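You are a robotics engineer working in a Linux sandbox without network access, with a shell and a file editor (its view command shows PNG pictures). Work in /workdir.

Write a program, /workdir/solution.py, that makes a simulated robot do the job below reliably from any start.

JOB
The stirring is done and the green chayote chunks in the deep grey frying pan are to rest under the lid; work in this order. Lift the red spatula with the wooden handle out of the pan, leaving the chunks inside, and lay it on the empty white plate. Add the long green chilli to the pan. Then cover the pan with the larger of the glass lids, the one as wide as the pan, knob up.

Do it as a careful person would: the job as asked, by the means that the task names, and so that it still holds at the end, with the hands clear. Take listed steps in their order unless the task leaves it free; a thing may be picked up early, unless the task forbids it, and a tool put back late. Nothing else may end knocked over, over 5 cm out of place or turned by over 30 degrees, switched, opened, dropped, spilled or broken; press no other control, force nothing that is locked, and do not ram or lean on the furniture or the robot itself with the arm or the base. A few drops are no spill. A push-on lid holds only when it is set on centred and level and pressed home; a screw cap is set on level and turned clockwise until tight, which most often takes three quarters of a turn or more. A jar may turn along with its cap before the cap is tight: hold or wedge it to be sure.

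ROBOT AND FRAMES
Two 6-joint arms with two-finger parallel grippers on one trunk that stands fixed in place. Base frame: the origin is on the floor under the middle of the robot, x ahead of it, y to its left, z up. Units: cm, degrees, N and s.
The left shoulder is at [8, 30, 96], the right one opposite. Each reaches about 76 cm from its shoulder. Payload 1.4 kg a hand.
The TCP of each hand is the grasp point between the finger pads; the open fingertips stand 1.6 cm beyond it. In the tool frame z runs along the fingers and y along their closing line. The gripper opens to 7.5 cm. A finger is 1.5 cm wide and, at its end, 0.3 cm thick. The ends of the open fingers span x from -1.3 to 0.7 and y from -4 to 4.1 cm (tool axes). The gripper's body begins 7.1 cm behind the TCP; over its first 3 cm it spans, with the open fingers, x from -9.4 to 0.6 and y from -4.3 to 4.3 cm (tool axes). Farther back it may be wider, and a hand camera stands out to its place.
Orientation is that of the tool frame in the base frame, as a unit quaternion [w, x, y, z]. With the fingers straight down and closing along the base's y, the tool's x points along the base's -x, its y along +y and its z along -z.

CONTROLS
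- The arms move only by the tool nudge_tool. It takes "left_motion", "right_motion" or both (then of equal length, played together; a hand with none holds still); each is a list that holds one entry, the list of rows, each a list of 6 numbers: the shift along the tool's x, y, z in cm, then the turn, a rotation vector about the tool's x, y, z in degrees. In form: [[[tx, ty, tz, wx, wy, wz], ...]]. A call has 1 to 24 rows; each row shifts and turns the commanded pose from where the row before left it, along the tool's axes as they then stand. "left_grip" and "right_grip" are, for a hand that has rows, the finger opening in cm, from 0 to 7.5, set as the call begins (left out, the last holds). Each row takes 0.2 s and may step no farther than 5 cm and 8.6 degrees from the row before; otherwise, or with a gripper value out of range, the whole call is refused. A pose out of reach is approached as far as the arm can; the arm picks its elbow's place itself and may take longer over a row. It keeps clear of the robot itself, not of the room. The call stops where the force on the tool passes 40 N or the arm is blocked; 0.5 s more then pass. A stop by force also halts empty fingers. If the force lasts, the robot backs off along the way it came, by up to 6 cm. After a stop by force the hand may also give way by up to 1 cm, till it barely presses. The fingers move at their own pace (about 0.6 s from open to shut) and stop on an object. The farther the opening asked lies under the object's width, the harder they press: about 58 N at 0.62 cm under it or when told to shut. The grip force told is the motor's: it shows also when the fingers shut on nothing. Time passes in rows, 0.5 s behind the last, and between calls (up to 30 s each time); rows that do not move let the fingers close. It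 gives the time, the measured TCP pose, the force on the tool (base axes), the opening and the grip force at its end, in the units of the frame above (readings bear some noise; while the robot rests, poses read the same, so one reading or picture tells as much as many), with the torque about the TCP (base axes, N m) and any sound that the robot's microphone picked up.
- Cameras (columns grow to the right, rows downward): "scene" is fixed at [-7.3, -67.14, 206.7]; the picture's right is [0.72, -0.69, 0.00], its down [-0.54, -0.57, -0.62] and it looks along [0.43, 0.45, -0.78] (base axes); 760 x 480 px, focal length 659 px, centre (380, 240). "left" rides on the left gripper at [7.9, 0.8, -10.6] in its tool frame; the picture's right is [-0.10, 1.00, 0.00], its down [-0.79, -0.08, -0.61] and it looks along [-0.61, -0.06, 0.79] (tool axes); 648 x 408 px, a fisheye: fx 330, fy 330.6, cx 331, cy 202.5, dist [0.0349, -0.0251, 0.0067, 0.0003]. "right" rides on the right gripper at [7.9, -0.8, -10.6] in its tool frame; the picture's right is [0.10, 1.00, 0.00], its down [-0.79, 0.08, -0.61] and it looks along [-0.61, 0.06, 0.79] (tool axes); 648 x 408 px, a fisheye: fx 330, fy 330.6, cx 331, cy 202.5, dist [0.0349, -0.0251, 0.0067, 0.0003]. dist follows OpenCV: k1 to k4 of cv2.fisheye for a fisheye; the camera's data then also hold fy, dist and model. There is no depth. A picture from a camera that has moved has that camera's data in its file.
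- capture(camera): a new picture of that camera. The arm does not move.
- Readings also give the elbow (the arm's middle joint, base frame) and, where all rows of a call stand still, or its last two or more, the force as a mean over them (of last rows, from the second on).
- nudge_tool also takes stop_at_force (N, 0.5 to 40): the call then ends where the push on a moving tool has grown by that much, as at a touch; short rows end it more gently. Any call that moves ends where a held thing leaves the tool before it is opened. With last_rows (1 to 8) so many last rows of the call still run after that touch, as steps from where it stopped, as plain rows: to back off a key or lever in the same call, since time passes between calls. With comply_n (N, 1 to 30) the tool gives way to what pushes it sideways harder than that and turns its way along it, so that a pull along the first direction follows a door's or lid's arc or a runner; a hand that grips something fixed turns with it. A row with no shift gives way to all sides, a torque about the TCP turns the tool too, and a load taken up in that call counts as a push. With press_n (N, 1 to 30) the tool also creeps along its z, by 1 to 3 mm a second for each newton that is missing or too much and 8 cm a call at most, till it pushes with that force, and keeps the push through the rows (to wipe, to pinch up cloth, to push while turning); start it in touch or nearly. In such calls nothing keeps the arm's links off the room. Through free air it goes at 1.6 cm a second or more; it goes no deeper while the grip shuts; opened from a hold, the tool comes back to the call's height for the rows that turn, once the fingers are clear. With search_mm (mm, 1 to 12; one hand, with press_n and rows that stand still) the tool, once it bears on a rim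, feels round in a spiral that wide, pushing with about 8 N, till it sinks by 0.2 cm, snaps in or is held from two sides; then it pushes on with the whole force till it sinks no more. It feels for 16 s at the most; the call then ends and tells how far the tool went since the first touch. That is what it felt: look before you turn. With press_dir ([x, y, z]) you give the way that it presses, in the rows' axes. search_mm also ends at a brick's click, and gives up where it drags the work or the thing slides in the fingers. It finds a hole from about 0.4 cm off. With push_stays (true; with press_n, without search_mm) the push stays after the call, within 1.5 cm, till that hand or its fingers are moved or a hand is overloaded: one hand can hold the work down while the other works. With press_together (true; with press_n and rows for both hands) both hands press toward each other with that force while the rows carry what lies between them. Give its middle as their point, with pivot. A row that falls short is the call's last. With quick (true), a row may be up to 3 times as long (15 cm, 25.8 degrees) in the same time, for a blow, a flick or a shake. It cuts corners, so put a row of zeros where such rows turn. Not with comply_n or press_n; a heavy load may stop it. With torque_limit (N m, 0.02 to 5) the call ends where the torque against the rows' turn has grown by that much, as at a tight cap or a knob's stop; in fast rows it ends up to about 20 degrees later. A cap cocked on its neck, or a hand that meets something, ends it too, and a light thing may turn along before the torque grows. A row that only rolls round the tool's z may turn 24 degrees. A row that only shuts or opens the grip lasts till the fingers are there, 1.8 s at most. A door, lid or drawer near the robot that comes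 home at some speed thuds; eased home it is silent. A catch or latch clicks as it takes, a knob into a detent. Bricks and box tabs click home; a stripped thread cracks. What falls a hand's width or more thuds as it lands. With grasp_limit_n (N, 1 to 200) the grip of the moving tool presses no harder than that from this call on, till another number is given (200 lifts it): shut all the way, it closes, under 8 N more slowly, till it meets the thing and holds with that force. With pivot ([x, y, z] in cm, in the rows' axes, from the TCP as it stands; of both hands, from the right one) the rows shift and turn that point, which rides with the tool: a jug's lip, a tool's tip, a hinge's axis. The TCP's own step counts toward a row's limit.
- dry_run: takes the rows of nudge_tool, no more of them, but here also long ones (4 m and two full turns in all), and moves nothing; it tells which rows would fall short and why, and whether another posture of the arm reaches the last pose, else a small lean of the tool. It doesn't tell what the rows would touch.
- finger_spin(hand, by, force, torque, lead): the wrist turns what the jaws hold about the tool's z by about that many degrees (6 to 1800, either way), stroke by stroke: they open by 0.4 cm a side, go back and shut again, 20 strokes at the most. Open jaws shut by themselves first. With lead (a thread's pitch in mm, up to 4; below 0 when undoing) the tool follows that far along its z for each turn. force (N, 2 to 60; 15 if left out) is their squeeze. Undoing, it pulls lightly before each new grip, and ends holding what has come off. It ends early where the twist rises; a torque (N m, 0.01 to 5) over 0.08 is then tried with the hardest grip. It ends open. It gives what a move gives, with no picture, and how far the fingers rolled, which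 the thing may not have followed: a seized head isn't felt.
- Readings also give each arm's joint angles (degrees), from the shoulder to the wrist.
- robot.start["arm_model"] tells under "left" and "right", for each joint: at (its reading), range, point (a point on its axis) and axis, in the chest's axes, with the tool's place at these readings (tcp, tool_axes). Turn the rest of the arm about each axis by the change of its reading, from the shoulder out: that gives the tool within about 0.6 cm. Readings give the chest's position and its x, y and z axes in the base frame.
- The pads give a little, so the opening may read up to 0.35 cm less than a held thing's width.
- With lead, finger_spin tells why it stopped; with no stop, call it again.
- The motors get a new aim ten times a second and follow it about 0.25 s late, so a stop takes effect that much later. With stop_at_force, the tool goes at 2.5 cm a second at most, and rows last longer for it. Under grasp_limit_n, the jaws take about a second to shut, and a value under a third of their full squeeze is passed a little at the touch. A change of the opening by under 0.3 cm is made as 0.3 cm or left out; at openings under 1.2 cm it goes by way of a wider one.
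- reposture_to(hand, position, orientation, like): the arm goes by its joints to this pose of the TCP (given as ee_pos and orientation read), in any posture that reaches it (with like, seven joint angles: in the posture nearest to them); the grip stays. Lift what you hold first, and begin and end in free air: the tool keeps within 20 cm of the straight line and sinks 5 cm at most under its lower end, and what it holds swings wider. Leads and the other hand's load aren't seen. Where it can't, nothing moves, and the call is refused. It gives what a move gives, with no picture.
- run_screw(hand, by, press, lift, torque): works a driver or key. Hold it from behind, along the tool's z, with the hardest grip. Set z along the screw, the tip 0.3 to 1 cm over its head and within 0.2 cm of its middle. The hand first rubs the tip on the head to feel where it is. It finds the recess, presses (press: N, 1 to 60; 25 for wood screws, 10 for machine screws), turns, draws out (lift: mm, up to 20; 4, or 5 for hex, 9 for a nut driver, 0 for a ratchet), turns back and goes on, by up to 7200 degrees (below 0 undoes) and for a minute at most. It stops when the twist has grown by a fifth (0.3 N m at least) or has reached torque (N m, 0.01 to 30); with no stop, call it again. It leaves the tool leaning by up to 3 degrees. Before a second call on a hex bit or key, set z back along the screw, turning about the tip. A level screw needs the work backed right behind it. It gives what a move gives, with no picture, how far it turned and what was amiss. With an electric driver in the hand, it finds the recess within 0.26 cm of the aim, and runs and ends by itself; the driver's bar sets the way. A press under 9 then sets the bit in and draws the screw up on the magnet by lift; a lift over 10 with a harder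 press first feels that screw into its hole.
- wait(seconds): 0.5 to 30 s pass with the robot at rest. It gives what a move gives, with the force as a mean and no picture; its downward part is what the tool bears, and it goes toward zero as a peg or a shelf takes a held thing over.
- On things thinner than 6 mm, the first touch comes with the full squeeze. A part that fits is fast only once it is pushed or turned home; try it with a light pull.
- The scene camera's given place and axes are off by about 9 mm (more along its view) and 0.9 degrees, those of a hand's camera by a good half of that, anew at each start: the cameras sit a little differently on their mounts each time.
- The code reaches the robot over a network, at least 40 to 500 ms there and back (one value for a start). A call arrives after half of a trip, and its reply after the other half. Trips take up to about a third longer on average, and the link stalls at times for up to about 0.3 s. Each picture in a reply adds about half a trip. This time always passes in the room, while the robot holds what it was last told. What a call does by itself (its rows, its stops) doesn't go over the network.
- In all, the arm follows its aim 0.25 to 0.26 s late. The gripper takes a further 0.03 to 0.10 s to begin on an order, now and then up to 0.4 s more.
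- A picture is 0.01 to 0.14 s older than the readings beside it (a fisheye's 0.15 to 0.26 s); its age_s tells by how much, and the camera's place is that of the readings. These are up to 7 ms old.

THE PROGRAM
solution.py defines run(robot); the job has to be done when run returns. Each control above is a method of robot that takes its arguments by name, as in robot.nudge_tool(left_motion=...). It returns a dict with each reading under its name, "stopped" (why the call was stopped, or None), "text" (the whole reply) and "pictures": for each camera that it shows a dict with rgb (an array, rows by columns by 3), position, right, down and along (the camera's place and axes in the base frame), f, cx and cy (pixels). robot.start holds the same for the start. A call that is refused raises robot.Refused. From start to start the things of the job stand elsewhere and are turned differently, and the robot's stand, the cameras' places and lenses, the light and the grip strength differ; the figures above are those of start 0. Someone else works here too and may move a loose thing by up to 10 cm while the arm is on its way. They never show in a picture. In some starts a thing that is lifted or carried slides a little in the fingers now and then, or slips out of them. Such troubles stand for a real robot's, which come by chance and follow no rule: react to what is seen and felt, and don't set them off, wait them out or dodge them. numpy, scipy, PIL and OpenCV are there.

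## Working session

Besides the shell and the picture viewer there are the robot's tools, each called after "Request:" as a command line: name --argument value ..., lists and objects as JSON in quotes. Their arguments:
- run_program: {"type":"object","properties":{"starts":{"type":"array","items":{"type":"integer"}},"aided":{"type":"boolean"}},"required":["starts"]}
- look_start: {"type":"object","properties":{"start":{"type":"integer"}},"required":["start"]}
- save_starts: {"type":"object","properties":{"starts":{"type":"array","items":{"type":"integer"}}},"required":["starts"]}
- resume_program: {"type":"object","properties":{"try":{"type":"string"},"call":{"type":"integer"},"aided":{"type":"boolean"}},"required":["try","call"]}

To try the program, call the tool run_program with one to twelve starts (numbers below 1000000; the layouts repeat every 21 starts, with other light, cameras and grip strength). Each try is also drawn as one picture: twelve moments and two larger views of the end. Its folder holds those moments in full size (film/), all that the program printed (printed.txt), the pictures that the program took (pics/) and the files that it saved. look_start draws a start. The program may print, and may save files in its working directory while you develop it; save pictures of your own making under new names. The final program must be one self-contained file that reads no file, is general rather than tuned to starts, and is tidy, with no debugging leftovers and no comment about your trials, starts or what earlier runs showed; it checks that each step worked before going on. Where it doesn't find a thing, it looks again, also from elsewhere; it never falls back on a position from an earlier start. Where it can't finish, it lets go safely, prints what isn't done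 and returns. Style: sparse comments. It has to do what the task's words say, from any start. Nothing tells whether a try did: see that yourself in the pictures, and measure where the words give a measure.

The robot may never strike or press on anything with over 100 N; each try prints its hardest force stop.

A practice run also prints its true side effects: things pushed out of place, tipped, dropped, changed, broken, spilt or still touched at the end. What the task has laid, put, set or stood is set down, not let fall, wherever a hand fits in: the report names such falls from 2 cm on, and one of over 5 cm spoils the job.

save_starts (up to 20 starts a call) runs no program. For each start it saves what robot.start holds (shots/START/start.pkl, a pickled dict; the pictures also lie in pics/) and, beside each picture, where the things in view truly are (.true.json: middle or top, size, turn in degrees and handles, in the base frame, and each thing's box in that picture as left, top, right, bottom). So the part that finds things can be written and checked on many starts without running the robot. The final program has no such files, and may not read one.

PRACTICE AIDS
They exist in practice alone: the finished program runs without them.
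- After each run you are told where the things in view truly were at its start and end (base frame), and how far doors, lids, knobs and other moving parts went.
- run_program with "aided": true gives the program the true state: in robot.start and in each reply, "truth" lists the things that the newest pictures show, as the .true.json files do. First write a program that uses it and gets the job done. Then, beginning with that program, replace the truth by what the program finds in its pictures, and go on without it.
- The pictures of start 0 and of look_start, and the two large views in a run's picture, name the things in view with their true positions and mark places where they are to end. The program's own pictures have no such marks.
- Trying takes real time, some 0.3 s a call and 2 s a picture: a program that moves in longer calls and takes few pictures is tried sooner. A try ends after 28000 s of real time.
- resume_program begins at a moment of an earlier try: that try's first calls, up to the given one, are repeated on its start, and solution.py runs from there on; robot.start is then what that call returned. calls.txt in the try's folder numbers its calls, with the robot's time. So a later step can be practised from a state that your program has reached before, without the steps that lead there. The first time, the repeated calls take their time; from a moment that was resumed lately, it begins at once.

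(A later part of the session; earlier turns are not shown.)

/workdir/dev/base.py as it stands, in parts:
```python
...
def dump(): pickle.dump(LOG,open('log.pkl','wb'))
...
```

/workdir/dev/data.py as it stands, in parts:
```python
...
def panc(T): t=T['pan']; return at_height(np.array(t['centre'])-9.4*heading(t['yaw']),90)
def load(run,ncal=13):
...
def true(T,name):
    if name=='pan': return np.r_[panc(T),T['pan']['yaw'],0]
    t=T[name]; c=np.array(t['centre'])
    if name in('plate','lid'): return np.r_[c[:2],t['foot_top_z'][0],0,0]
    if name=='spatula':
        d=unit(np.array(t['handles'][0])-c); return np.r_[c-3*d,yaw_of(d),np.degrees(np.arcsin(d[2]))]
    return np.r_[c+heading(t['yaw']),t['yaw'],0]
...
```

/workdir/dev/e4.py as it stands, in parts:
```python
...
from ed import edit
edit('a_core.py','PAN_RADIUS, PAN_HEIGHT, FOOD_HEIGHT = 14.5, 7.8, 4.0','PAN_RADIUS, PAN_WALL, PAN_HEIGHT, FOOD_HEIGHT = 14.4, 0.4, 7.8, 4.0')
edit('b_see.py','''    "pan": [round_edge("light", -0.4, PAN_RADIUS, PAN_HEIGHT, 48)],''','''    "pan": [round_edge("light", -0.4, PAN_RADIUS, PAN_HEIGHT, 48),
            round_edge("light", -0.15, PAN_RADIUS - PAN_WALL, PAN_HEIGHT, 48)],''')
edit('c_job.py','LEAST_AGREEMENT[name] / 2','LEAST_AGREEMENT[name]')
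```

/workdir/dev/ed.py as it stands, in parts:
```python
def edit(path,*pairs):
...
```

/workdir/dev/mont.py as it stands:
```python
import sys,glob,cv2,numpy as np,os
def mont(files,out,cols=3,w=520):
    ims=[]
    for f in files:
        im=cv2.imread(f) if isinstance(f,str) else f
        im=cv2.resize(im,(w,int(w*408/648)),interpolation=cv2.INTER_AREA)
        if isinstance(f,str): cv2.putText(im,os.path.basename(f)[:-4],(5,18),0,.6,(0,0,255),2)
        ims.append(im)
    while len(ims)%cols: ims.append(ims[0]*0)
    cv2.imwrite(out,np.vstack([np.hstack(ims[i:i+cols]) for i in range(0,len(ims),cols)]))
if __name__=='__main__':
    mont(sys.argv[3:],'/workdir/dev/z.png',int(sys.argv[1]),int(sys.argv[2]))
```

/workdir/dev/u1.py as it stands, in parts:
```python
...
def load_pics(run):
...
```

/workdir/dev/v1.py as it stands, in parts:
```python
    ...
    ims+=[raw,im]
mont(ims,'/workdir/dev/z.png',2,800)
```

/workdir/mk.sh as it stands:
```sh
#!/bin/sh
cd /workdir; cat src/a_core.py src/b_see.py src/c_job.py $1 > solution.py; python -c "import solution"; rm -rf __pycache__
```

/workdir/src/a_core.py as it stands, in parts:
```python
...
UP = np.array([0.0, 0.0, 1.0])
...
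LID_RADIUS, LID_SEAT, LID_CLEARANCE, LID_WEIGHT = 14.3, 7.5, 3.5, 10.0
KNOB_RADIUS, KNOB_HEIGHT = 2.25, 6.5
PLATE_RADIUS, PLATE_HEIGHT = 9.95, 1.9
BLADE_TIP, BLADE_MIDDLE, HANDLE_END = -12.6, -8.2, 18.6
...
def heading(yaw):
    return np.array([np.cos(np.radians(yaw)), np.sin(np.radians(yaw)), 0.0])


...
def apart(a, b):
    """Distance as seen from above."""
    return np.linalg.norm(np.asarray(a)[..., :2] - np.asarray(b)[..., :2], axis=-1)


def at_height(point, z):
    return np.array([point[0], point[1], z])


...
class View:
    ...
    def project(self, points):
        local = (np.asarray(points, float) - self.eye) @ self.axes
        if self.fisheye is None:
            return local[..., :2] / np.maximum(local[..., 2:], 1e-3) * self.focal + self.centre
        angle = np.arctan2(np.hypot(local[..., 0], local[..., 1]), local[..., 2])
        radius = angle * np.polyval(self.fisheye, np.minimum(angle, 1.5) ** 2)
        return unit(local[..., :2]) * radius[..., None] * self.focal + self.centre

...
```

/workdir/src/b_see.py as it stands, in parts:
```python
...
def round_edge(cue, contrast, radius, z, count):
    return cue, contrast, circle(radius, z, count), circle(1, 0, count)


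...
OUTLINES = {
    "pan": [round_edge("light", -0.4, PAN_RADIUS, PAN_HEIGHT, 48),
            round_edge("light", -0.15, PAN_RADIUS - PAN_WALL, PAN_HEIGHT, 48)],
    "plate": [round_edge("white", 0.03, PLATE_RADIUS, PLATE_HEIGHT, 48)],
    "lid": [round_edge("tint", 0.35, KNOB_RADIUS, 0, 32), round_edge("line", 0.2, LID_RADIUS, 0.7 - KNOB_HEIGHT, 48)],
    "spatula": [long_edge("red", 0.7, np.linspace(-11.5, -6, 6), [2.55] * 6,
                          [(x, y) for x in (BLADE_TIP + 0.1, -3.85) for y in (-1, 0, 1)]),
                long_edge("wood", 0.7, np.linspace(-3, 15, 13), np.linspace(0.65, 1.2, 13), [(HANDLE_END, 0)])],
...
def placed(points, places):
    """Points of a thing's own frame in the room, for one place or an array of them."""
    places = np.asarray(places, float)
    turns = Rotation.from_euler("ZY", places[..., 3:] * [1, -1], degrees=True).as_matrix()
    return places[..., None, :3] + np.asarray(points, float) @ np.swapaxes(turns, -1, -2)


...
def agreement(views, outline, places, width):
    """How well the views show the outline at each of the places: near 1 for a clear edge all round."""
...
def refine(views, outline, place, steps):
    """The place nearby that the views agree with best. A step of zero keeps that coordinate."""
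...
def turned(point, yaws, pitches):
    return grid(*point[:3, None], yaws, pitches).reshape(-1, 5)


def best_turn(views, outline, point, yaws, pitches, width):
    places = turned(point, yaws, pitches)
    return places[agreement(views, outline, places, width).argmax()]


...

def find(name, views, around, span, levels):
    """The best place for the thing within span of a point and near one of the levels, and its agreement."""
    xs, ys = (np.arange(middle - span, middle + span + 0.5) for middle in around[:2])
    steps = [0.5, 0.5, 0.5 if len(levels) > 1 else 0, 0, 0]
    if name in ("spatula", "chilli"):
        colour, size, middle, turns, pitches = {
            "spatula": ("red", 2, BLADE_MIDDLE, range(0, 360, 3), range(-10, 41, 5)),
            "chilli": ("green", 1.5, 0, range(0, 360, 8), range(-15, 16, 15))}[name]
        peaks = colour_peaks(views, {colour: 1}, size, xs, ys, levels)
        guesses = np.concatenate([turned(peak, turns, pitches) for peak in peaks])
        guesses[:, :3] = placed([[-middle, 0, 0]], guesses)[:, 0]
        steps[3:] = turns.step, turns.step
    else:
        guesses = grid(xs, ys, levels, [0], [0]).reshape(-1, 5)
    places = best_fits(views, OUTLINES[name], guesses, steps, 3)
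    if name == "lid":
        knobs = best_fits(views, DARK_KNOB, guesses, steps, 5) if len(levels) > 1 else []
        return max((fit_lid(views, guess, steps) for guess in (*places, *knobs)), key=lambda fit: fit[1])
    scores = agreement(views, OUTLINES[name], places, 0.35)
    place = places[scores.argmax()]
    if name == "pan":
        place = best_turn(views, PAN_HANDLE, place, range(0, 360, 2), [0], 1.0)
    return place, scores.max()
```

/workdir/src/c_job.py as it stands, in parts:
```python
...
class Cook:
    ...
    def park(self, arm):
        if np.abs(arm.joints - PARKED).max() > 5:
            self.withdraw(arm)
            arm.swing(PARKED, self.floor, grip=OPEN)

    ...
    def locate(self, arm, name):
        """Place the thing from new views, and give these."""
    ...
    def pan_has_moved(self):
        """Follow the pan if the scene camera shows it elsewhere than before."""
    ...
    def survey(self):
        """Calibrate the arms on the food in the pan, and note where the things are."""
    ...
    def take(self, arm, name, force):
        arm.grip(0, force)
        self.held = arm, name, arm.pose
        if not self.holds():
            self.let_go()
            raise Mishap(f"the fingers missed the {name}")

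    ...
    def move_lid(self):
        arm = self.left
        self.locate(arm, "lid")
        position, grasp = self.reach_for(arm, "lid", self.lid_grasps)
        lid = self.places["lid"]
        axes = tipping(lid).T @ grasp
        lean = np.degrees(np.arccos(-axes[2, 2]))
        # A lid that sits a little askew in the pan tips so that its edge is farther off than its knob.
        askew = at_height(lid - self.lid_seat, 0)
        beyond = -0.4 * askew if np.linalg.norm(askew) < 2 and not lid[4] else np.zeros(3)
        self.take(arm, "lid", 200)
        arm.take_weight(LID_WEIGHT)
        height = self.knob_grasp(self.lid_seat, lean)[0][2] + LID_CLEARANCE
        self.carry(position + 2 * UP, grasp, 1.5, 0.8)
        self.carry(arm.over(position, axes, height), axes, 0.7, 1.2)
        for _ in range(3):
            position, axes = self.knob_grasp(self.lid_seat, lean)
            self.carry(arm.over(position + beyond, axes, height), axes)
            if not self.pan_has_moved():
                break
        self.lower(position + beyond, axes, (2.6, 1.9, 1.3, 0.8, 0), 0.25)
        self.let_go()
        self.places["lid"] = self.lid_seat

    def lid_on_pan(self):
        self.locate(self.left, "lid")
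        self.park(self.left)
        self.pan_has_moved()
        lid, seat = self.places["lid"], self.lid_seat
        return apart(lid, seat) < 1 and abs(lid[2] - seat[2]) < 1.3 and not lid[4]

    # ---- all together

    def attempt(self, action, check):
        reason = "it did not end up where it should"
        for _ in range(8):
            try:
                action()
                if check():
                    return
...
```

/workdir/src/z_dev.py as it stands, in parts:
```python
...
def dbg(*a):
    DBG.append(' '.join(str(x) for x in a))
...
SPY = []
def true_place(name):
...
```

```bash
cd /workdir && cat > dev/v3a.py <<'E'
import sys; sys.path.insert(0,'/workdir/dev')
from u1 import *
import copy
run='032_start176424'
V,H=load_pics(run); pan=true(V[0].T,'pan')
p,s=find('pan',H[:14],pan+[1,1,0,0,0],5,90+np.arange(-3,4))
T=copy.deepcopy(V[0].T); T['lid']['centre']=[59.0,-3.8,101.7]; T['lid']['tilt']=7; T['pan']['centre']=[65.6,2.4,95.1]; T['pan']['yaw']=34
for v in H[-3:]: v.T=T
for v in V: v.cues={}
pickle.dump((p,H[:14],[H[-3:]]),open(f'/tmp/ld/{run}.pkl','wb'))
E
python3 dev/v3a.py
cat > dev/v3.py <<'E'
import sys; sys.path.insert(0,'/workdir/dev')
from data import *
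knob,edge=OUTLINES['lid']
R=[]
def f(v): return '(%5.2f %5.2f)'%tuple(v[:2])
for fn in sorted(glob.glob('/tmp/ld/*.pkl')):
    p,cal,sets=pickle.load(open(fn,'rb'))
    for vs in sets:
        T=vs[-1].T; c=panc(T)+[-.1,0,0]; off=np.array(T['lid']['centre'])-c
        moved=panc(T)-panc(cal[-1].T)
        l,s=find('lid',vs,p,4,p[2]+6.5+np.arange(6,9))
        q=best_turn(vs,[edge],l,range(0,360,8),range(0,33,2),.35)
        q2=refine(vs,[edge],q,[0,0,0,16,2])
        q3=refine(vs,[knob,edge],q,[.3,.3,.3,16,2])
        ec=lambda q: placed([[0,0,-5.8]],q)[0]
        pp=refine(vs,OUTLINES['pan'],p,[.3,.3,0,0,0])
        R.append((off[:2],T['lid']['tilt'],(l-p)[:2],(ec(q)-p[:3])[:2],(ec(q3)-p[:3])[:2],q[4],q3[4],(pp-p)[:2]))
        print(fn[8:-4].ljust(16),'true',f(off),'%.1f'%np.hypot(*off[:2]),T['lid']['tilt'],'| knob %.2f'%apart(l,p),'dz %.2f'%(l[2]-p[2]-14),'| edge %.2f t%d'%(apart(ec(q),p),q[4]),'| full',f(ec(q3)-p[:3]),'t%.1f'%q3[4],'| pan',f(pp[:3]-c),flush=True)
pickle.dump(R,open('/tmp/R.pkl','wb'))
E
python3 dev/v3.py
```

```text
014_start17      true (-0.10 -0.21) 0.2 2 | knob 0.41 dz 0.44 | edge 0.38 t6 | full (-0.44  0.23) t6.5 | pan ( 1.21 -0.79)
014_start21      true ( 0.00 -0.01) 0.0 0 | knob 0.23 dz 0.19 | edge 0.33 t2 | full (-0.12  0.29) t3.0 | pan (-0.41 -0.68)
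014_start22      true (-0.20 -0.11) 0.2 1 | knob 0.31 dz 0.44 | edge 0.13 t2 | full (-0.04  0.02) t3.5 | pan ( 0.99 -0.43)
014_start23      true ( 0.30 -0.11) 0.3 2 | knob 0.42 dz 0.75 | edge 0.42 t0 | full ( 0.25  0.28) t-1.5 | pan ( 0.29 -0.56)
014_start24      true ( 0.00  0.09) 0.1 0 | knob 0.20 dz 0.25 | edge 0.23 t2 | full ( 0.35  0.16) t1.5 | pan ( 1.33 -0.02)
014_start27      true (-0.10 -0.21) 0.2 2 | knob 0.19 dz 0.62 | edge 0.11 t2 | full (-0.06  0.03) t2.0 | pan ( 0.11  0.63)
014_start28      true ( 0.00 -0.01) 0.0 0 | knob 0.18 dz 0.25 | edge 0.28 t2 | full (-0.03  0.27) t2.2 | pan ( 1.05 -0.03)
014_start30      true ( 0.00  0.09) 0.1 0 | knob 0.25 dz 0.06 | edge 0.28 t2 | full ( 0.17  0.25) t2.3 | pan (-0.42 -0.80)
014_start31      true ( 0.40 -0.21) 0.5 2 | knob 0.50 dz 0.88 | edge 0.50 t0 | full ( 0.61  0.12) t1.0 | pan ( 2.10 -0.35)
014_start32      true ( 0.00 -0.01) 0.0 0 | knob 0.14 dz 0.37 | edge 0.32 t2 | full (-0.08  0.12) t0.8 | pan ( 1.25  0.37)
014_start34      true (-0.10  0.09) 0.1 1 | knob 0.49 dz 0.27 | edge 0.44 t8 | full (-0.23  0.37) t7.5 | pan ( 1.11 -0.36)
016_start3       true (-1.31 -1.34) 1.9 8 | knob 1.20 dz 0.32 | edge 1.40 t2 | full (-0.81 -1.06) t2.5 | pan ( 0.40 -0.24)
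016_start3       true (-0.31 -0.64) 0.7 4 | knob 0.50 dz 0.50 | edge 0.53 t2 | full ( 0.13 -0.51) t2.0 | pan (-0.31  0.36)
016_start33      true (-1.41 -0.84) 1.6 7 | knob 2.63 dz 0.44 | edge 3.21 t8 | full (-1.83 -2.37) t7.8 | pan ( 0.27 -0.16)
017_start28      true (-0.41  0.06) 0.4 2 | knob 0.12 dz 0.68 | edge 0.32 t2 | full ( 0.10 -0.17) t1.8 | pan ( 0.67  0.06)
017_start28      true (-0.71  0.06) 0.7 3 | knob 0.25 dz 0.56 | edge 0.45 t2 | full (-0.15 -0.04) t2.0 | pan ( 0.45 -0.16)
017_start28      true (-0.31  0.46) 0.6 3 | knob 0.47 dz 0.26 | edge 0.45 t2 | full ( 0.05  0.35) t1.7 | pan ( 0.85  0.30)
017_start28      true ( 0.09 -0.04) 0.1 0 | knob 0.37 dz 0.06 | edge 0.33 t2 | full ( 0.15  0.24) t2.3 | pan ( 1.07  0.11)
017_start30      true (-0.21 -0.04) 0.2 2 | knob 0.14 dz 0.38 | edge 0.67 t8 | full (-0.35  0.16) t4.2 | pan ( 0.96 -0.40)
017_start30      true (-0.01 -0.04) 0.0 0 | knob 0.25 dz 0.01 | edge 0.13 t2 | full ( 0.07  0.01) t1.3 | pan (-0.58 -0.81)
017_start30      true (-0.41 -0.64) 0.8 4 | knob 0.38 dz 0.38 | edge 0.68 t4 | full (-0.54 -0.52) t5.0 | pan ( 0.32  0.00)
017_start30      true (-0.21  0.06) 0.2 2 | knob 0.33 dz 0.62 | edge 0.53 t2 | full (-0.13  0.50) t3.0 | pan (-0.69 -0.85)
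019_start105     true (-0.30  0.39) 0.5 2 | knob 0.39 dz 0.56 | edge 0.44 t2 | full ( 0.16  0.33) t1.5 | pan ( 0.85  0.17)
019_start106     true (-0.10 -0.01) 0.1 0 | knob 0.31 dz 0.12 | edge 0.24 t2 | full ( 0.05  0.27) t3.0 | pan (-0.24 -0.81)
019_start107     true (-0.10 -0.01) 0.1 0 | knob 0.18 dz 0.25 | edge 0.30 t2 | full (-0.07  0.32) t2.8 | pan ( 1.29  0.09)
019_start108     true ( 0.30 -0.31) 0.4 2 | knob 0.26 dz 0.87 | edge 0.26 t0 | full ( 0.25 -0.08) t-0.2 | pan ( 0.07 -1.16)
019_start109     true ( 0.00 -0.51) 0.5 2 | knob 0.10 dz 0.75 | edge 0.25 t2 | full (-0.11 -0.27) t2.7 | pan ( 0.20  0.78)
019_start110     true ( 0.00 -0.01) 0.0 0 | knob 0.44 dz 0.25 | edge 0.15 t4 | full ( 0.57 -0.02) t1.5 | pan (-0.10 -0.60)
019_start111     true ( 0.00 -0.01) 0.0 0 | knob 0.39 dz 0.20 | edge 0.35 t2 | full ( 0.11  0.38) t3.2 | pan (-0.19 -0.63)
019_start112     true ( 0.20 -0.31) 0.4 2 | knob 0.25 dz 0.63 | edge 0.25 t0 | full ( 0.21  0.07) t-0.5 | pan (-0.06 -1.17)
019_start113     true ( 0.00  0.09) 0.1 0 | knob 0.28 dz 0.37 | edge 0.41 t2 | full (-0.09  0.36) t0.0 | pan (-0.23 -0.57)
019_start114     true ( 0.00 -0.01) 0.0 0 | knob 0.20 dz 0.12 | edge 0.11 t2 | full (-0.25  0.36) t6.0 | pan ( 0.47  0.56)
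019_start117     true (-0.50  0.39) 0.6 2 | knob 0.33 dz 0.32 | edge 0.91 t8 | full (-0.83  0.75) t9.0 | pan ( 0.85  0.22)
031_start1006    true (-0.10 -0.01) 0.1 0 | knob 0.25 dz 0.37 | edge 0.44 t2 | full (-0.32  0.37) t3.0 | pan (-0.39 -0.62)
031_start1025    true (-0.10 -0.11) 0.1 1 | knob 0.33 dz 0.75 | edge 0.34 t6 | full (-0.14  0.26) t3.7 | pan (-0.64 -0.90)
031_start1039    true ( 0.50 -0.41) 0.6 3 | knob 0.39 dz 0.94 | edge 0.59 t2 | full ( 0.29 -0.08) t-0.5 | pan ( 0.10 -0.92)
031_start1097    true ( 0.09 -0.04) 0.1 0 | knob 0.36 dz 0.19 | edge 0.36 t2 | full ( 0.06  0.38) t3.2 | pan ( 1.32 -0.07)
031_start1109    true (-0.10 -0.01) 0.1 0 | knob 0.49 dz 0.13 | edge 0.40 t2 | full ( 0.22  0.29) t3.0 | pan (-0.45 -0.38)
031_start1111    true ( 0.00 -0.01) 0.0 0 | knob 0.27 dz 0.19 | edge 0.39 t2 | full ( 0.05  0.38) t1.2 | pan (-0.35 -0.60)
031_start1116    true ( 0.00 -0.01) 0.0 0 | knob 0.20 dz 0.25 | edge 0.23 t2 | full ( 0.14  0.22) t2.2 | pan ( 1.26  0.13)
031_start1145    true ( 0.10  0.19) 0.2 1 | knob 0.28 dz 0.44 | edge 0.38 t2 | full ( 0.26  0.34) t2.5 | pan (-0.10 -0.16)
031_start1147    true (-0.40 -0.31) 0.5 2 | knob 0.28 dz 0.32 | edge 0.71 t8 | full (-1.00 -0.43) t9.3 | pan (-0.28  0.54)
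031_start441358  true (-0.10  0.09) 0.1 2 | knob 0.26 dz 0.44 | edge 0.38 t4 | full ( 0.08  0.24) t2.5 | pan (-0.54 -0.66)
032_start176424  true ( 1.29 -0.94) 1.6 7 | knob 0.64 dz 0.88 | edge 0.97 t4 | full ( 1.17 -0.37) t6.5 | pan ( 0.28 -0.30)
```

```bash
cd /workdir && cat > dev/v4.py <<'E'
import sys; sys.path.insert(0,'/workdir/dev')
from data import *
knob,edge=OUTLINES['lid']
D=[]
for fn in sorted(glob.glob('/tmp/ld/*.pkl')):
    p,cal,sets=pickle.load(open(fn,'rb'))
    for vs in sets:
        T=vs[-1].T; c=panc(T)+[-.1,0,0]; off=np.array(T['lid']['centre'])-c
        moved=panc(T)-panc(cal[-1].T); q=p.copy()
        if np.hypot(*moved[:2])>.4: q[:3]+=moved
        l,s=find('lid',vs,q,4,p[2]+6.5+np.arange(6,9))
        for v in vs: v.cues={}
        D.append((fn[8:-4],off,T['lid']['tilt'],q,l,vs,c))
D.sort(key=lambda d:np.hypot(*d[1][:2])+.1*d[2])
pickle.dump(D,open('/tmp/D.pkl','wb'))
# polar strips
rows=[]
for d in D[:3]+D[-6:]:
    name,off,t,p,l,vs,c=d
    a=np.radians(np.arange(0,360,.75)); r=np.arange(11.5,17,.05)
    pts=np.stack([p[0]+r[:,None]*np.cos(a),p[1]+r[:,None]*np.sin(a),np.full((len(r),len(a)),p[2]+8.1)],-1)
    row=[]
    for v in vs:
        im=cv2.remap(v.rgb[...,::-1].copy(),v.project(pts).astype(np.float32),None,cv2.INTER_LINEAR); im[56,::6]=(0,0,255); row.append(im)
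    row=np.hstack(row); cv2.putText(row,f'{name} {np.round(off[:2],1)} {t}',(3,12),0,.45,(0,0,255),1); row[-2:]=0; rows.append(row)
cv2.imwrite('/workdir/dev/z.png',np.vstack(rows))
E
python3 dev/v4.py
cat > dev/v5.py <<'E'
import sys; sys.path.insert(0,'/workdir/dev')
from data import *
knob,edge=OUTLINES['lid']
D=pickle.load(open('/tmp/D.pkl','rb'))
def f(v): return '(%5.2f %5.2f)'%tuple(v[:2])
for name,off,t,p,l,vs,c in D:
    e=refine(vs,[edge],l,[.5,.5,.5,0,0]); e2=refine(vs,[edge],l,[.5,.5,0,0,0])
    print(name.ljust(16),f(off),t,'| knob',f(l-p),'| xyz',f(e-p),'%.2f'%apart(e,p),'| xy',f(e2-p),'%.2f'%apart(e2,p))
E
python3 dev/v5.py
```

```text
014_start28      ( 0.00 -0.01) 0 | knob ( 0.13  0.12) | xyz ( 0.38  0.43) 0.58 | xy (-0.18  0.31) 0.35
014_start32      ( 0.00 -0.01) 0 | knob (-0.06  0.12) | xyz ( 0.13  0.31) 0.34 | xy (-0.18  0.25) 0.31
019_start110     ( 0.00 -0.01) 0 | knob ( 0.44  0.06) | xyz ( 0.81 -0.31) 0.87 | xy ( 0.06  0.25) 0.26
019_start111     ( 0.00 -0.01) 0 | knob ( 0.37  0.13) | xyz (-0.20 -0.44) 0.48 | xy (-0.19  0.57) 0.60
019_start114     ( 0.00 -0.01) 0 | knob ( 0.19 -0.06) | xyz ( 0.62 -0.26) 0.68 | xy ( 0.19  0.31) 0.36
031_start1116    ( 0.00 -0.01) 0 | knob ( 0.19  0.06) | xyz ( 0.00  0.38) 0.38 | xy (-0.12  0.31) 0.34
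014_start21      ( 0.00 -0.01) 0 | knob ( 0.12  0.19) | xyz ( 0.69 -0.19) 0.71 | xy (-0.50  0.51) 0.71
031_start1111    ( 0.00 -0.01) 0 | knob ( 0.19  0.19) | xyz ( 0.37 -0.56) 0.67 | xy ( 0.19  0.63) 0.66
017_start30      (-0.01 -0.04) 0 | knob ( 0.25 -0.06) | xyz ( 1.00 -0.31) 1.04 | xy ( 0.06  0.20) 0.21
019_start113     ( 0.00  0.09) 0 | knob ( 0.13  0.25) | xyz ( 0.62 -0.25) 0.67 | xy (-0.25  0.38) 0.45
014_start24      ( 0.00  0.09) 0 | knob ( 0.19  0.06) | xyz ( 0.06  0.31) 0.32 | xy (-0.12  0.31) 0.33
014_start30      ( 0.00  0.09) 0 | knob ( 0.25 -0.00) | xyz ( 0.75 -0.44) 0.87 | xy ( 0.19  0.43) 0.47
019_start106     (-0.10 -0.01) 0 | knob ( 0.31  0.00) | xyz ( 0.75 -0.38) 0.83 | xy ( 0.18  0.25) 0.30
019_start107     (-0.10 -0.01) 0 | knob ( 0.12  0.12) | xyz ( 0.69 -0.44) 0.81 | xy ( 0.00  0.31) 0.31
031_start1109    (-0.10 -0.01) 0 | knob ( 0.49  0.06) | xyz (-0.00  0.31) 0.32 | xy (-0.00  0.31) 0.32
031_start1006    (-0.10 -0.01) 0 | knob ( 0.00  0.25) | xyz (-0.38 -0.56) 0.67 | xy (-0.31  0.43) 0.53
031_start1097    ( 0.09 -0.04) 0 | knob ( 0.31  0.18) | xyz ( 1.06 -0.44) 1.14 | xy ( 0.00  0.43) 0.43
017_start28      ( 0.09 -0.04) 0 | knob ( 0.37  0.06) | xyz ( 0.68 -0.69) 0.97 | xy (-0.00  0.25) 0.25
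014_start34      (-0.10  0.09) 1 | knob ( 0.49  0.00) | xyz ( 0.55 -0.50) 0.74 | xy (-0.07  0.50) 0.51
031_start1025    (-0.10 -0.11) 1 | knob ( 0.31  0.12) | xyz ( 0.37 -0.69) 0.78 | xy (-0.38  0.31) 0.49
031_start1145    ( 0.10  0.19) 1 | knob ( 0.25  0.12) | xyz ( 0.31  0.62) 0.70 | xy ( 0.31  0.62) 0.70
014_start22      (-0.20 -0.11) 1 | knob ( 0.25 -0.19) | xyz (-0.31  0.19) 0.37 | xy (-0.25 -0.06) 0.26
031_start441358  (-0.10  0.09) 2 | knob ( 0.25  0.06) | xyz ( 0.56 -0.44) 0.71 | xy (-0.06  0.56) 0.57
017_start30      (-0.21 -0.04) 2 | knob ( 0.12 -0.07) | xyz (-0.38  0.18) 0.42 | xy (-0.38  0.18) 0.42
017_start30      (-0.21  0.06) 2 | knob (-0.12  0.31) | xyz ( 0.38 -0.19) 0.43 | xy (-0.12 -0.50) 0.51
014_start27      (-0.10 -0.21) 2 | knob ( 0.13 -0.13) | xyz ( 0.88 -1.00) 1.34 | xy (-0.56  0.06) 0.56
014_start17      (-0.10 -0.21) 2 | knob ( 0.37  0.19) | xyz ( 0.62 -0.82) 1.03 | xy (-0.06 -0.69) 0.69
014_start23      ( 0.30 -0.11) 2 | knob ( 0.38  0.19) | xyz ( 0.19  0.37) 0.41 | xy ( 0.75 -0.44) 0.87
019_start112     ( 0.20 -0.31) 2 | knob ( 0.25  0.00) | xyz ( 1.00 -0.69) 1.21 | xy ( 0.62 -0.81) 1.02
017_start28      (-0.41  0.06) 2 | knob (-0.11  0.06) | xyz ( 0.07 -0.82) 0.82 | xy (-0.68  0.24) 0.72
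019_start108     ( 0.30 -0.31) 2 | knob ( 0.25 -0.06) | xyz ( 0.06 -0.06) 0.09 | xy ( 0.06 -0.06) 0.09
014_start31      ( 0.40 -0.21) 2 | knob ( 0.50  0.06) | xyz ( 1.00 -0.56) 1.14 | xy ( 0.38  0.31) 0.49
019_start105     (-0.30  0.39) 2 | knob ( 0.12  0.37) | xyz ( 0.56 -0.20) 0.59 | xy (-0.38  0.62) 0.72
031_start1147    (-0.40 -0.31) 2 | knob ( 0.12 -0.25) | xyz ( 0.12 -1.25) 1.26 | xy (-0.31 -0.25) 0.40
019_start109     ( 0.00 -0.51) 2 | knob ( 0.07 -0.07) | xyz ( 0.63 -1.32) 1.46 | xy (-0.62  0.06) 0.62
019_start117     (-0.50  0.39) 2 | knob ( 0.12  0.31) | xyz ( 0.38 -0.19) 0.42 | xy (-0.31  0.62) 0.70
017_start28      (-0.31  0.46) 3 | knob ( 0.18  0.44) | xyz ( 0.25 -0.12) 0.28 | xy (-0.38  0.69) 0.79
031_start1039    ( 0.50 -0.41) 3 | knob ( 0.37 -0.12) | xyz ( 1.12 -1.06) 1.54 | xy ( 0.56  0.00) 0.56
017_start28      (-0.71  0.06) 3 | knob (-0.25  0.06) | xyz (-0.50  0.31) 0.58 | xy (-0.81  0.25) 0.84
016_start3       (-0.31 -0.64) 4 | knob ( 0.25 -0.43) | xyz ( 0.38 -1.49) 1.54 | xy (-0.50 -0.56) 0.75
017_start30      (-0.41 -0.64) 4 | knob (-0.06 -0.38) | xyz (-0.62 -0.57) 0.84 | xy (-0.56 -0.38) 0.68
032_start176424  ( 1.29 -0.94) 7 | knob ( 0.62  0.12) | xyz ( 1.75 -0.56) 1.84 | xy ( 0.81 -1.00) 1.29
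016_start33      (-1.41 -0.84) 7 | knob (-0.80 -0.38) | xyz ( 0.20  0.06) 0.21 | xy (-1.30 -0.06) 1.30
016_start3       (-1.31 -1.34) 8 | knob (-0.56 -1.06) | xyz (-1.19 -1.12) 1.64 | xy (-1.12 -0.93) 1.46
```

View /workdir/dev/z.png

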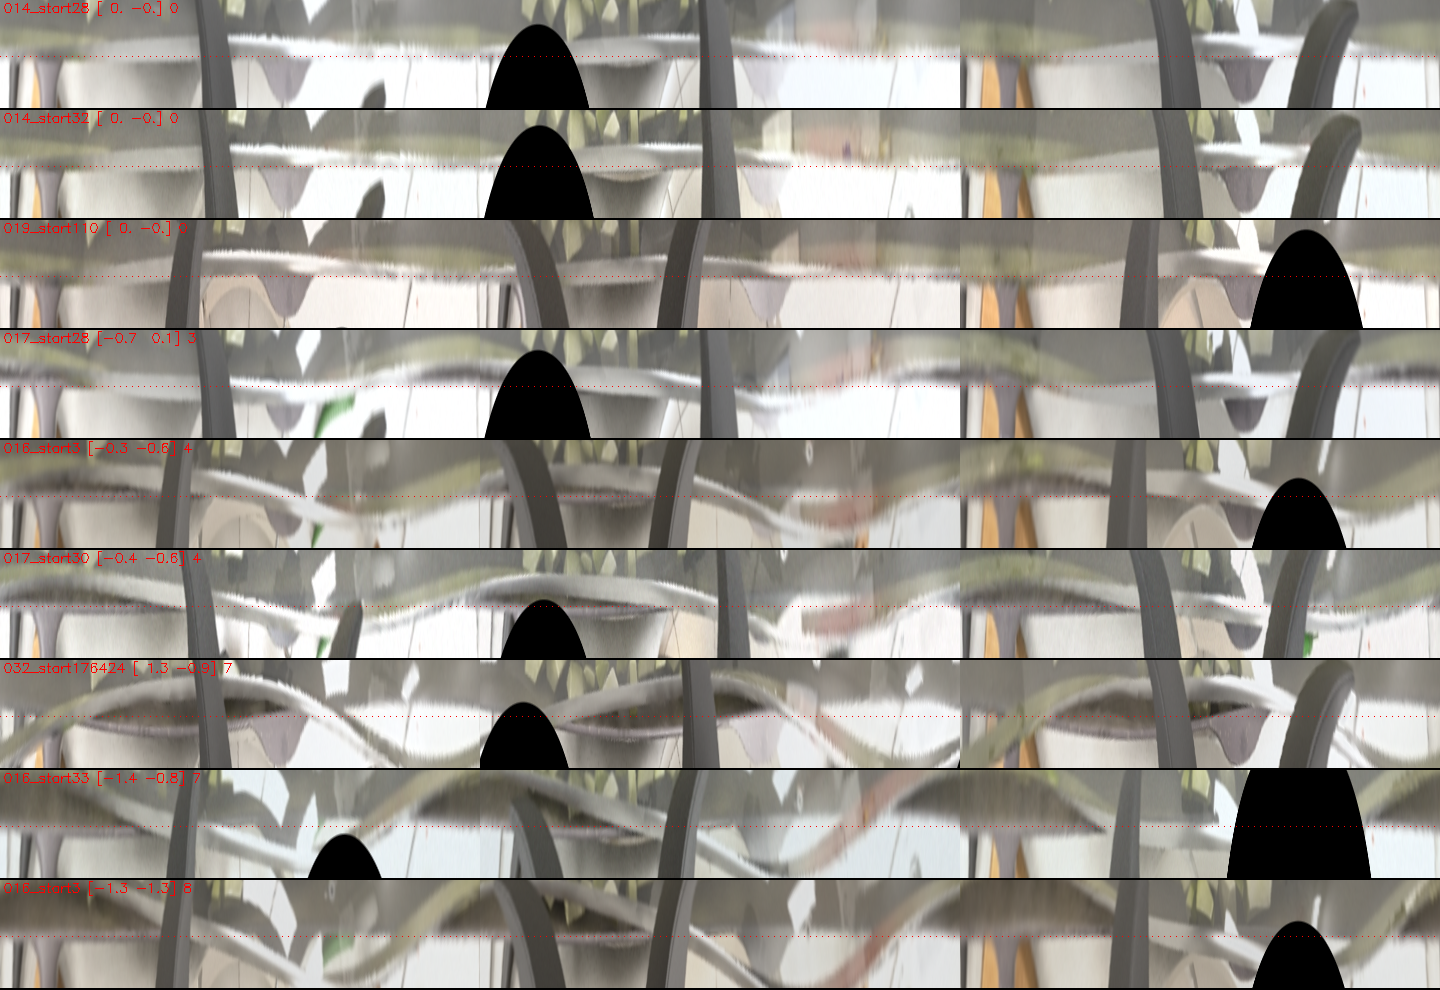

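```bash
cd /workdir && cat > dev/v6.py <<'E'
import sys; sys.path.insert(0,'/workdir/dev')
from data import *
knob,edge=OUTLINES['lid']
D=pickle.load(open('/tmp/D.pkl','rb'))
def line(r,z): return round_edge('line',.2,r,z,48)
print('true'.ljust(26),' '.join('%x'%d[2] for d in D))
for lab,o,w in [('edge',[edge],.35),('edge.2',[edge],.2),('band',[line(14.3,-6),line(13.5,-5.8)],.2),('band.3',[line(14.3,-6),line(13.5,-5.8)],.3),('band lo',[line(14.3,-6.3),line(13.5,-5.8)],.25),('inner',[line(13.5,-5.8)],.3),('inner13.3',[line(13.3,-5.8)],.3),('band13.3',[line(14.3,-6),line(13.3,-5.6)],.25)]:
    for mode in ('knob','pan'):
        out=[]
        for name,off,t,p,l,vs,c in D:
            P=turned(l if mode=='knob' else p[:3]+14*UP,range(0,360,10),range(0,14))
            if mode=='pan':
                P[:,0]+=.16*P[:,4]*np.cos(np.radians(P[:,3])); P[:,1]+=.16*P[:,4]*np.sin(np.radians(P[:,3])); P[:,2]+=.4*(P[:,4]>0)
            out.append(int(P[agreement(vs,o,P,w).argmax(),4]))
        print((lab+' '+mode).ljust(26),' '.join('%x'%x for x in out),flush=True)
E
python3 dev/v6.py
```

```text
true                       0 0 0 0 0 0 0 0 0 0 0 0 0 0 0 0 0 0 1 1 1 1 2 2 2 2 2 2 2 2 2 2 2 2 2 2 3 3 3 4 4 7 7 8
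edge knob                  2 1 1 3 1 2 2 2 2 2 2 2 2 2 3 3 3 2 8 7 3 2 3 3 4 3 2 1 0 3 1 1 2 2 3 8 2 2 2 2 4 1 8 b
edge pan                   1 0 1 2 1 1 1 1 1 2 1 2 1 1 1 2 2 1 1 0 2 1 1 2 3 1 1 2 1 2 2 3 0 1 1 0 0 3 3 2 4 6 7 8
edge.2 knob                2 1 1 1 1 1 3 2 2 1 2 3 3 3 4 3 2 2 3 3 3 3 2 7 2 3 1 1 0 4 1 1 3 2 3 1 2 1 4 2 2 7 8 7
edge.2 pan                 1 1 1 1 1 2 1 1 1 2 1 1 1 1 1 2 1 1 1 1 2 0 2 1 2 1 1 2 1 2 1 2 3 2 1 3 0 2 3 2 3 5 7 8
band knob                  1 0 0 0 1 0 0 1 4 0 0 1 1 1 1 1 1 1 2 2 2 1 1 5 1 2 1 2 1 2 2 1 2 6 2 7 1 2 2 3 1 7 3 7
band pan                   1 1 1 1 1 1 1 1 1 1 1 1 1 1 1 1 1 1 1 1 2 1 1 1 2 1 1 2 2 1 2 1 1 2 2 1 3 2 1 3 3 2 0 7
band.3 knob                0 0 0 0 1 0 1 1 4 1 1 3 1 1 4 1 1 1 6 2 2 1 1 6 1 2 1 2 2 2 2 2 1 5 2 7 1 3 2 4 1 7 6 7
band.3 pan                 1 1 1 1 1 1 1 1 1 1 1 1 1 1 1 2 1 1 1 1 2 1 1 1 2 1 2 2 2 1 2 3 1 2 2 2 1 2 1 3 3 2 1 7
band lo knob               0 1 1 0 2 0 0 2 4 1 0 2 4 1 1 1 1 1 6 1 2 1 6 6 1 2 2 1 2 2 2 1 6 6 2 7 7 2 2 3 6 3 6 7
band lo pan                1 1 1 1 1 1 1 1 1 1 1 1 1 1 1 1 1 1 1 1 2 1 1 1 1 1 2 0 2 1 3 3 1 2 2 1 1 2 1 3 3 4 0 7
inner knob                 0 1 0 0 1 0 1 3 4 4 1 2 4 0 4 0 4 0 6 2 3 2 1 5 1 2 5 2 2 2 3 2 6 6 3 6 7 2 2 4 6 3 5 7
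inner pan                  1 1 1 1 1 1 1 1 1 1 1 1 1 1 1 1 1 1 1 2 2 1 1 1 1 2 2 0 1 1 1 2 3 2 2 4 2 3 2 3 3 4 5 7
inner13.3 knob             1 1 4 4 3 4 1 3 3 1 1 3 3 1 4 3 4 4 5 5 3 1 5 4 2 2 4 2 3 6 3 2 6 6 3 6 6 3 7 6 2 3 5 6
inner13.3 pan              1 1 1 1 1 1 1 2 1 2 1 1 1 1 1 1 1 1 2 2 2 1 3 3 3 1 2 1 1 3 1 1 3 2 2 4 4 1 4 4 2 0 5 6
band13.3 knob              1 0 1 0 1 0 1 1 4 0 1 3 1 1 1 1 1 0 6 2 2 1 1 6 1 1 1 1 1 2 2 2 6 5 2 7 7 2 2 3 1 7 6 6
band13.3 pan               1 1 1 1 1 1 1 1 1 1 1 1 1 1 1 2 1 1 1 1 2 1 1 1 3 1 1 2 2 1 2 3 3 2 1 3 3 2 2 2 1 2 6 7
```

```bash
cd /workdir && cp solution.py dev/solution_v2.py && mkdir -p dev/src_v2 && cp src/*.py dev/src_v2/ && cat > /tmp/e.py <<'E'
import sys; sys.path.insert(0,'/workdir/dev')
from ed import edit
edit('a_core.py','KNOB_RADIUS, KNOB_HEIGHT = 2.25, 6.5\n','''KNOB_RADIUS, KNOB_HEIGHT, LID_EDGE_HEIGHT = 2.25, 6.5, 0.7
LID_SWING = 9.2  # a lid off the pan's middle lies as if swung about a point this far over its knob
''')
edit('b_see.py','''    "lid": [round_edge("tint", 0.35, KNOB_RADIUS, 0, 32), round_edge("line", 0.2, LID_RADIUS, 0.7 - KNOB_HEIGHT, 48)],
''','''    "lid": [round_edge("tint", 0.35, KNOB_RADIUS, 0, 32),
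            round_edge("line", 0.2, LID_RADIUS, LID_EDGE_HEIGHT - KNOB_HEIGHT, 48)],
''','''def find(name, views''','''def lid_overhang(views, seat):
    """How far, and which way, the edge of a lid that lies on the pan is off the pan's rim."""
    edge = OUTLINES["lid"][1]
    places = turned(seat[:3] + (LID_SWING + 0.4) * UP, range(0, 360, 10), np.arange(0, 14, 0.5))
    places[:, :3] = placed([-LID_SWING * UP], places)[:, 0]
    best = places[agreement(views, [edge], places, 0.35).argmax()]
    return at_height(placed(edge[2], best).mean(axis=0) - seat[:3], 0)


def find(name, views''')
edit('c_job.py','''        self.locate(arm, "lid")
        position, grasp''','''        views = self.locate(arm, "lid")
        position, grasp''',
('        # A lid that sits a little askew','        self.take(arm, "lid", 200)'),
'''        beyond = np.zeros(3)
        if apart(lid, self.lid_seat) < 2 and not lid[4]:
            # Askew on the pan, the lid is put right by its edge, which is farther off than its knob.
            beyond = at_height(lid - self.lid_seat, 0) - lid_overhang(views, self.lid_seat)
''',
('    def lid_on_pan','    # ---- all together'),
'''    def lid_on_pan(self):
        views = self.locate(self.left, "lid")
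        self.park(self.left)
        self.pan_has_moved()
        lid, seat = self.places["lid"], self.lid_seat
        knob_in_place = apart(lid, seat) < 1 and abs(lid[2] - seat[2]) < 1.3 and not lid[4]
        return knob_in_place and np.linalg.norm(lid_overhang(views, seat)) < 1

''')
E
python3 /tmp/e.py && cat > dev/v7.py <<'E'
import sys; sys.path.insert(0,'/workdir/dev')
from data import *
D=pickle.load(open('/tmp/D.pkl','rb'))
def f(v): return '(%5.2f %5.2f)'%tuple(v[:2])
o=[]
for name,off,t,p,l,vs,c in D:
    e=lid_overhang(vs,p[:3]+14*UP)
    if t>2 or np.linalg.norm(e)>.6: print(name.ljust(16),t,'true',f(off*1.2),'est',f(e),'%.2f'%np.linalg.norm(e))
    o.append(np.linalg.norm(e))
print(np.round(o,1))
E
python3 dev/v7.py
```

```text
017_start30      2 true (-0.25  0.07) est (-0.60  0.50) 0.79
014_start31      2 true ( 0.48 -0.25) est ( 0.77  0.14) 0.79
019_start105     2 true (-0.36  0.47) est (-0.11  0.64) 0.65
019_start117     2 true (-0.60  0.47) est (-0.59  0.70) 0.92
017_start28      3 true (-0.37  0.55) est (-0.05  0.26) 0.26
031_start1039    3 true ( 0.60 -0.49) est ( 0.64 -0.11) 0.65
017_start28      3 true (-0.85  0.07) est (-0.74  0.27) 0.79
016_start3       4 true (-0.37 -0.77) est (-0.26 -0.45) 0.52
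017_start30      4 true (-0.49 -0.77) est (-0.30 -0.25) 0.39
032_start176424  7 true ( 1.55 -1.13) est ( 1.47 -0.54) 1.57
016_start33      7 true (-1.69 -1.01) est (-1.72 -0.63) 1.83
016_start3       8 true (-1.57 -1.61) est (-1.60 -1.34) 2.09
[0.4 0.1 0.1 0.5 0.1 0.4 0.1 0.4 0.4 0.5 0.4 0.4 0.4 0.4 0.4 0.5 0.4 0.4 0.4 0.1 0.5 0.1 0.3 0.4 0.8 0.4 0.3 0.4 0.3 0.4 0.4 0.8 0.7 0.4 0.4 0.9 0.3 0.7 0.8 0.5 0.4 1.6 1.8 2.1]
```

```bash
cd /workdir && cat > src/exp_seat.py <<'E'


_overhang = lid_overhang
FAKE = []
def lid_overhang(views, seat):
    if FAKE: return FAKE.pop()
    r = _overhang(views, seat); dbg('OVERHANG', r[:2], round(float(np.linalg.norm(r)), 2)); return r
def lid_state():
    T = SPY[0].T; return (np.array(T['lid']['centre']) - true_place('pan')[:3] + [.1, 0, 0]), T['lid']['tilt']
def _run(robot):
    cook = Cook(robot); cook.survey()
    cook.attempt(cook.move_spatula, cook.spatula_on_plate)
    cook.attempt(cook.move_lid, cook.lid_on_pan)
    dbg('RESULT first', *lid_state())
    a0 = (cook.places['pan'][0] * 1000) % 90
    for k in range(4):
        FAKE.append(-1.3 * heading(a0 + 90 * k)); cook.move_lid()
        ok = cook.lid_on_pan(); dbg('MISPLACED', *lid_state(), 'accepted', ok)
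        if not ok:
            try: cook.attempt(cook.move_lid, cook.lid_on_pan)
            except Unfinished as e: dbg('RESULT unfinished', e)
            dbg('RESULT', *lid_state())
E
./mk.sh "src/z_dev.py src/exp_seat.py"
```

```text
(no output)
```

Request:
run_program --starts '[176424,108,17]' --aided true

```text
start 176424: the program ran to its end; ended at 961 s after 543 calls; force stops 0; side effects: none; picture: runs/034_start176424/film.png
truly, at the start (base frame, cm): red silicone spatula middle [57.9, 0.3, 97.0], turned -90.0 degrees; side plate middle [57.1, -40.2, 91.0], turned 37.0 degrees; chilli middle [55.0, -22.0, 91.1], turned 0.0 degrees; deep frying pan middle [65.7, 2.4, 95.1], turned 35.0 degrees; glass pan lid middle [59.0, 30.0, 93.7], turned -90.0 degrees; chayote chunk middle [51.9, -11.6, 92.1], turned 172.0 degrees; chayote chunk middle [48.2, -7.8, 92.4], turned 173.0 degrees; chayote chunk middle [54.0, -8.9, 91.7], turned 173.0 degrees; chayote chunk middle [53.3, -7.0, 91.7], turned 171.0 degrees; chayote chunk middle [50.8, -4.8, 91.7], turned 172.0 degrees; chayote chunk middle [53.0, 6.4, 92.1], turned 172.0 degrees; chayote chunk middle [47.3, -3.6, 92.0], turned 174.0 degrees; chayote chunk middle [57.1, 7.9, 92.0], turned 171.0 degrees; chayote chunk middle [51.9, 4.1, 92.3], turned 171.0 degrees; chayote chunk middle [55.5, -5.4, 91.9], turned 171.0 degrees; chayote chunk middle [55.2, 5.1, 92.4], turned 171.0 degrees
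truly, at the end (base frame, cm): red silicone spatula middle [60.0, -40.1, 92.6], turned -176.0 degrees; side plate middle [57.1, -40.2, 91.0], turned 37.0 degrees; chilli middle [55.0, -22.0, 91.1], turned 0.0 degrees; deep frying pan middle [65.8, 2.2, 95.1], turned 34.0 degrees; glass pan lid middle [58.0, -3.0, 101.2], turned -133.0 degrees; chayote chunk middle [51.8, -11.6, 92.1], turned 172.0 degrees; chayote chunk middle [56.5, -12.8, 92.2], turned 167.0 degrees; chayote chunk middle [59.3, -13.1, 91.9], turned 165.0 degrees; chayote chunk middle [50.5, -8.9, 91.7], turned 171.0 degrees; chayote chunk middle [61.9, -12.6, 92.3], turned 173.0 degrees; chayote chunk middle [56.7, -9.8, 91.7], turned 172.0 degrees; middle burner knob middle [77.7, -35.0, 91.7], turned to 0.0 degrees (shut 0.0, open 170.0); chayote chunk middle [53.9, -8.9, 91.7], turned 172.0 degrees; chayote chunk middle [48.3, -7.8, 92.4], turned 173.0 degrees; chayote chunk middle [59.4, -10.9, 92.0], turned 167.0 degrees; chayote chunk middle [63.0, -12.0, 92.3], turned 173.0 degrees
truly, parts that move: middle burner knob turns from 0 (shut) to 170 (open) degrees: 0 at the start, 0 to 0 on the way, 0 at the end; left burner knob turns from 0 (shut) to 170 (open) degrees: 0 at the start, 0 to 0 on the way, 0 at the end; kitchen scale tare button slides from 0 (shut) to 2 (open) mm: -0 at the start, -0 to -0 on the way, -0 at the end

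start 108: the program ran to its end; ended at 975 s after 540 calls; force stops 0; side effects: none; picture: runs/034_start108/film.png
truly, at the start (base frame, cm): red silicone spatula middle [57.9, 0.3, 97.0], turned -90.0 degrees; side plate middle [57.1, -40.2, 91.0], turned 37.0 degrees; chilli middle [55.0, -22.0, 91.1], turned 0.0 degrees; deep frying pan middle [65.7, 2.4, 95.1], turned 35.0 degrees; glass pan lid middle [59.0, 30.0, 93.7], turned -90.0 degrees; chayote chunk middle [51.9, -11.6, 92.1], turned 172.0 degrees; chayote chunk middle [48.2, -7.8, 92.4], turned 173.0 degrees; chayote chunk middle [54.0, -8.9, 91.7], turned 173.0 degrees; chayote chunk middle [53.3, -7.0, 91.7], turned 171.0 degrees; chayote chunk middle [50.8, -4.8, 91.7], turned 172.0 degrees; chayote chunk middle [53.0, 6.4, 92.1], turned 172.0 degrees; chayote chunk middle [47.3, -3.6, 92.0], turned 174.0 degrees; chayote chunk middle [57.1, 7.9, 92.0], turned 171.0 degrees; chayote chunk middle [51.9, 4.1, 92.3], turned 171.0 degrees; chayote chunk middle [50.7, -2.2, 92.1], turned 174.0 degrees; chayote chunk middle [55.2, 5.1, 92.4], turned 171.0 degrees
truly, at the end (base frame, cm): red silicone spatula middle [60.2, -40.7, 92.6], turned 173.0 degrees; side plate middle [57.1, -40.2, 91.0], turned 37.0 degrees; chilli middle [55.0, -22.0, 91.1], turned 0.0 degrees; deep frying pan middle [65.9, 2.2, 95.1], turned 34.0 degrees; glass pan lid middle [58.0, -3.4, 101.6], turned -126.0 degrees; chayote chunk middle [51.9, -11.6, 92.1], turned 172.0 degrees; chayote chunk middle [56.6, -12.8, 92.2], turned 169.0 degrees; chayote chunk middle [59.3, -13.2, 91.9], turned 165.0 degrees; chayote chunk middle [50.6, -8.9, 91.7], turned 171.0 degrees; chayote chunk middle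 [62.0, -12.6, 92.3], turned 173.0 degrees; chayote chunk middle [56.8, -9.8, 91.7], turned 172.0 degrees; chayote chunk middle [54.0, -8.9, 91.7], turned 172.0 degrees; chayote chunk middle [48.4, -7.9, 92.4], turned 173.0 degrees; chayote chunk middle [59.6, -10.7, 91.9], turned 166.0 degrees; middle burner knob middle [77.7, -35.0, 91.7], turned to 0.0 degrees (shut 0.0, open 170.0); chayote chunk middle [63.0, -12.0, 92.3], turned 173.0 degrees
truly, parts that move: middle burner knob turns from 0 (shut) to 170 (open) degrees: 0 at the start, 0 to 0 on the way, 0 at the end; left burner knob turns from 0 (shut) to 170 (open) degrees: 0 at the start, 0 to 0 on the way, 0 at the end; kitchen scale tare button slides from 0 (shut) to 2 (open) mm: -0 at the start, -0 to -0 on the way, -0 at the end

start 17: the program ran to its end; ended at 817 s after 448 calls; force stops 0; side effects: none; picture: runs/034_start17/film.png
truly, at the start (base frame, cm): red silicone spatula middle [47.9, 5.3, 97.0], turned -90.0 degrees; side plate middle [49.5, -42.8, 91.0], turned 41.0 degrees; chilli middle [45.0, -17.0, 91.1], turned 0.0 degrees; deep frying pan middle [55.7, 7.4, 95.1], turned 35.0 degrees; glass pan lid middle [49.0, 35.0, 93.7], turned -90.0 degrees; chayote chunk middle [43.0, 11.4, 92.1], turned 172.0 degrees; chayote chunk middle [41.9, 9.1, 92.3], turned 171.0 degrees; chayote chunk middle [40.5, 6.8, 91.9], turned 171.0 degrees; chayote chunk middle [47.1, 12.9, 92.0], turned 171.0 degrees; chayote chunk middle [45.2, 10.1, 92.4], turned 171.0 degrees; chayote chunk middle [37.7, 4.2, 92.0], turned 171.0 degrees; chayote chunk middle [39.1, 4.9, 92.1], turned 172.0 degrees; chayote chunk middle [43.8, 6.1, 92.2], turned 171.0 degrees; chayote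 chunk middle [41.8, 4.7, 91.8], turned 171.0 degrees; chayote chunk middle [37.3, 1.4, 92.0], turned 174.0 degrees; chayote chunk middle [40.7, 2.8, 92.1], turned 174.0 degrees
truly, at the end (base frame, cm): red silicone spatula middle [51.7, -44.7, 92.6], turned 151.0 degrees; side plate middle [49.5, -42.8, 91.0], turned 41.0 degrees; chilli middle [45.0, -17.0, 91.1], turned 0.0 degrees; deep frying pan middle [55.9, 7.2, 95.1], turned 34.0 degrees; glass pan lid middle [48.0, 2.0, 101.2], turned -133.0 degrees; middle burner knob middle [67.7, -30.0, 91.7], turned to 0.0 degrees (shut 0.0, open 170.0); chayote chunk middle [43.1, 11.3, 92.0], turned 172.0 degrees; chayote chunk middle [42.0, 9.1, 92.2], turned 171.0 degrees; chayote chunk middle [47.3, 12.7, 91.8], turned 171.0 degrees; chayote chunk middle [46.6, -7.8, 92.2], turned 169.0 degrees; chayote chunk middle [49.3, -8.2, 91.9], turned 165.0 degrees; chayote chunk middle [41.9, -6.6, 92.1], turned 172.0 degrees; chayote chunk middle [40.7, 6.8, 91.8], turned 171.0 degrees; chayote chunk middle [45.3, 10.0, 92.3], turned 170.0 degrees; chayote chunk middle [52.0, -7.6, 92.3], turned 173.0 degrees; chayote chunk middle [39.2, 5.0, 92.1], turned 173.0 degrees
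truly, parts that move: middle burner knob turns from 0 (shut) to 170 (open) degrees: 0 at the start, 0 to 0 on the way, 0 at the end; left burner knob turns from 0 (shut) to 170 (open) degrees: 0 at the start, 0 to 0 on the way, 0 at the end; right burner knob turns from 0 (shut) to 170 (open) degrees: 0 at the start, 0 to 0 on the way, 0 at the end; kitchen scale tare button slides from 0 (shut) to 2 (open) mm: -0 at the start, -0 to -0 on the way, -0 at the end
```

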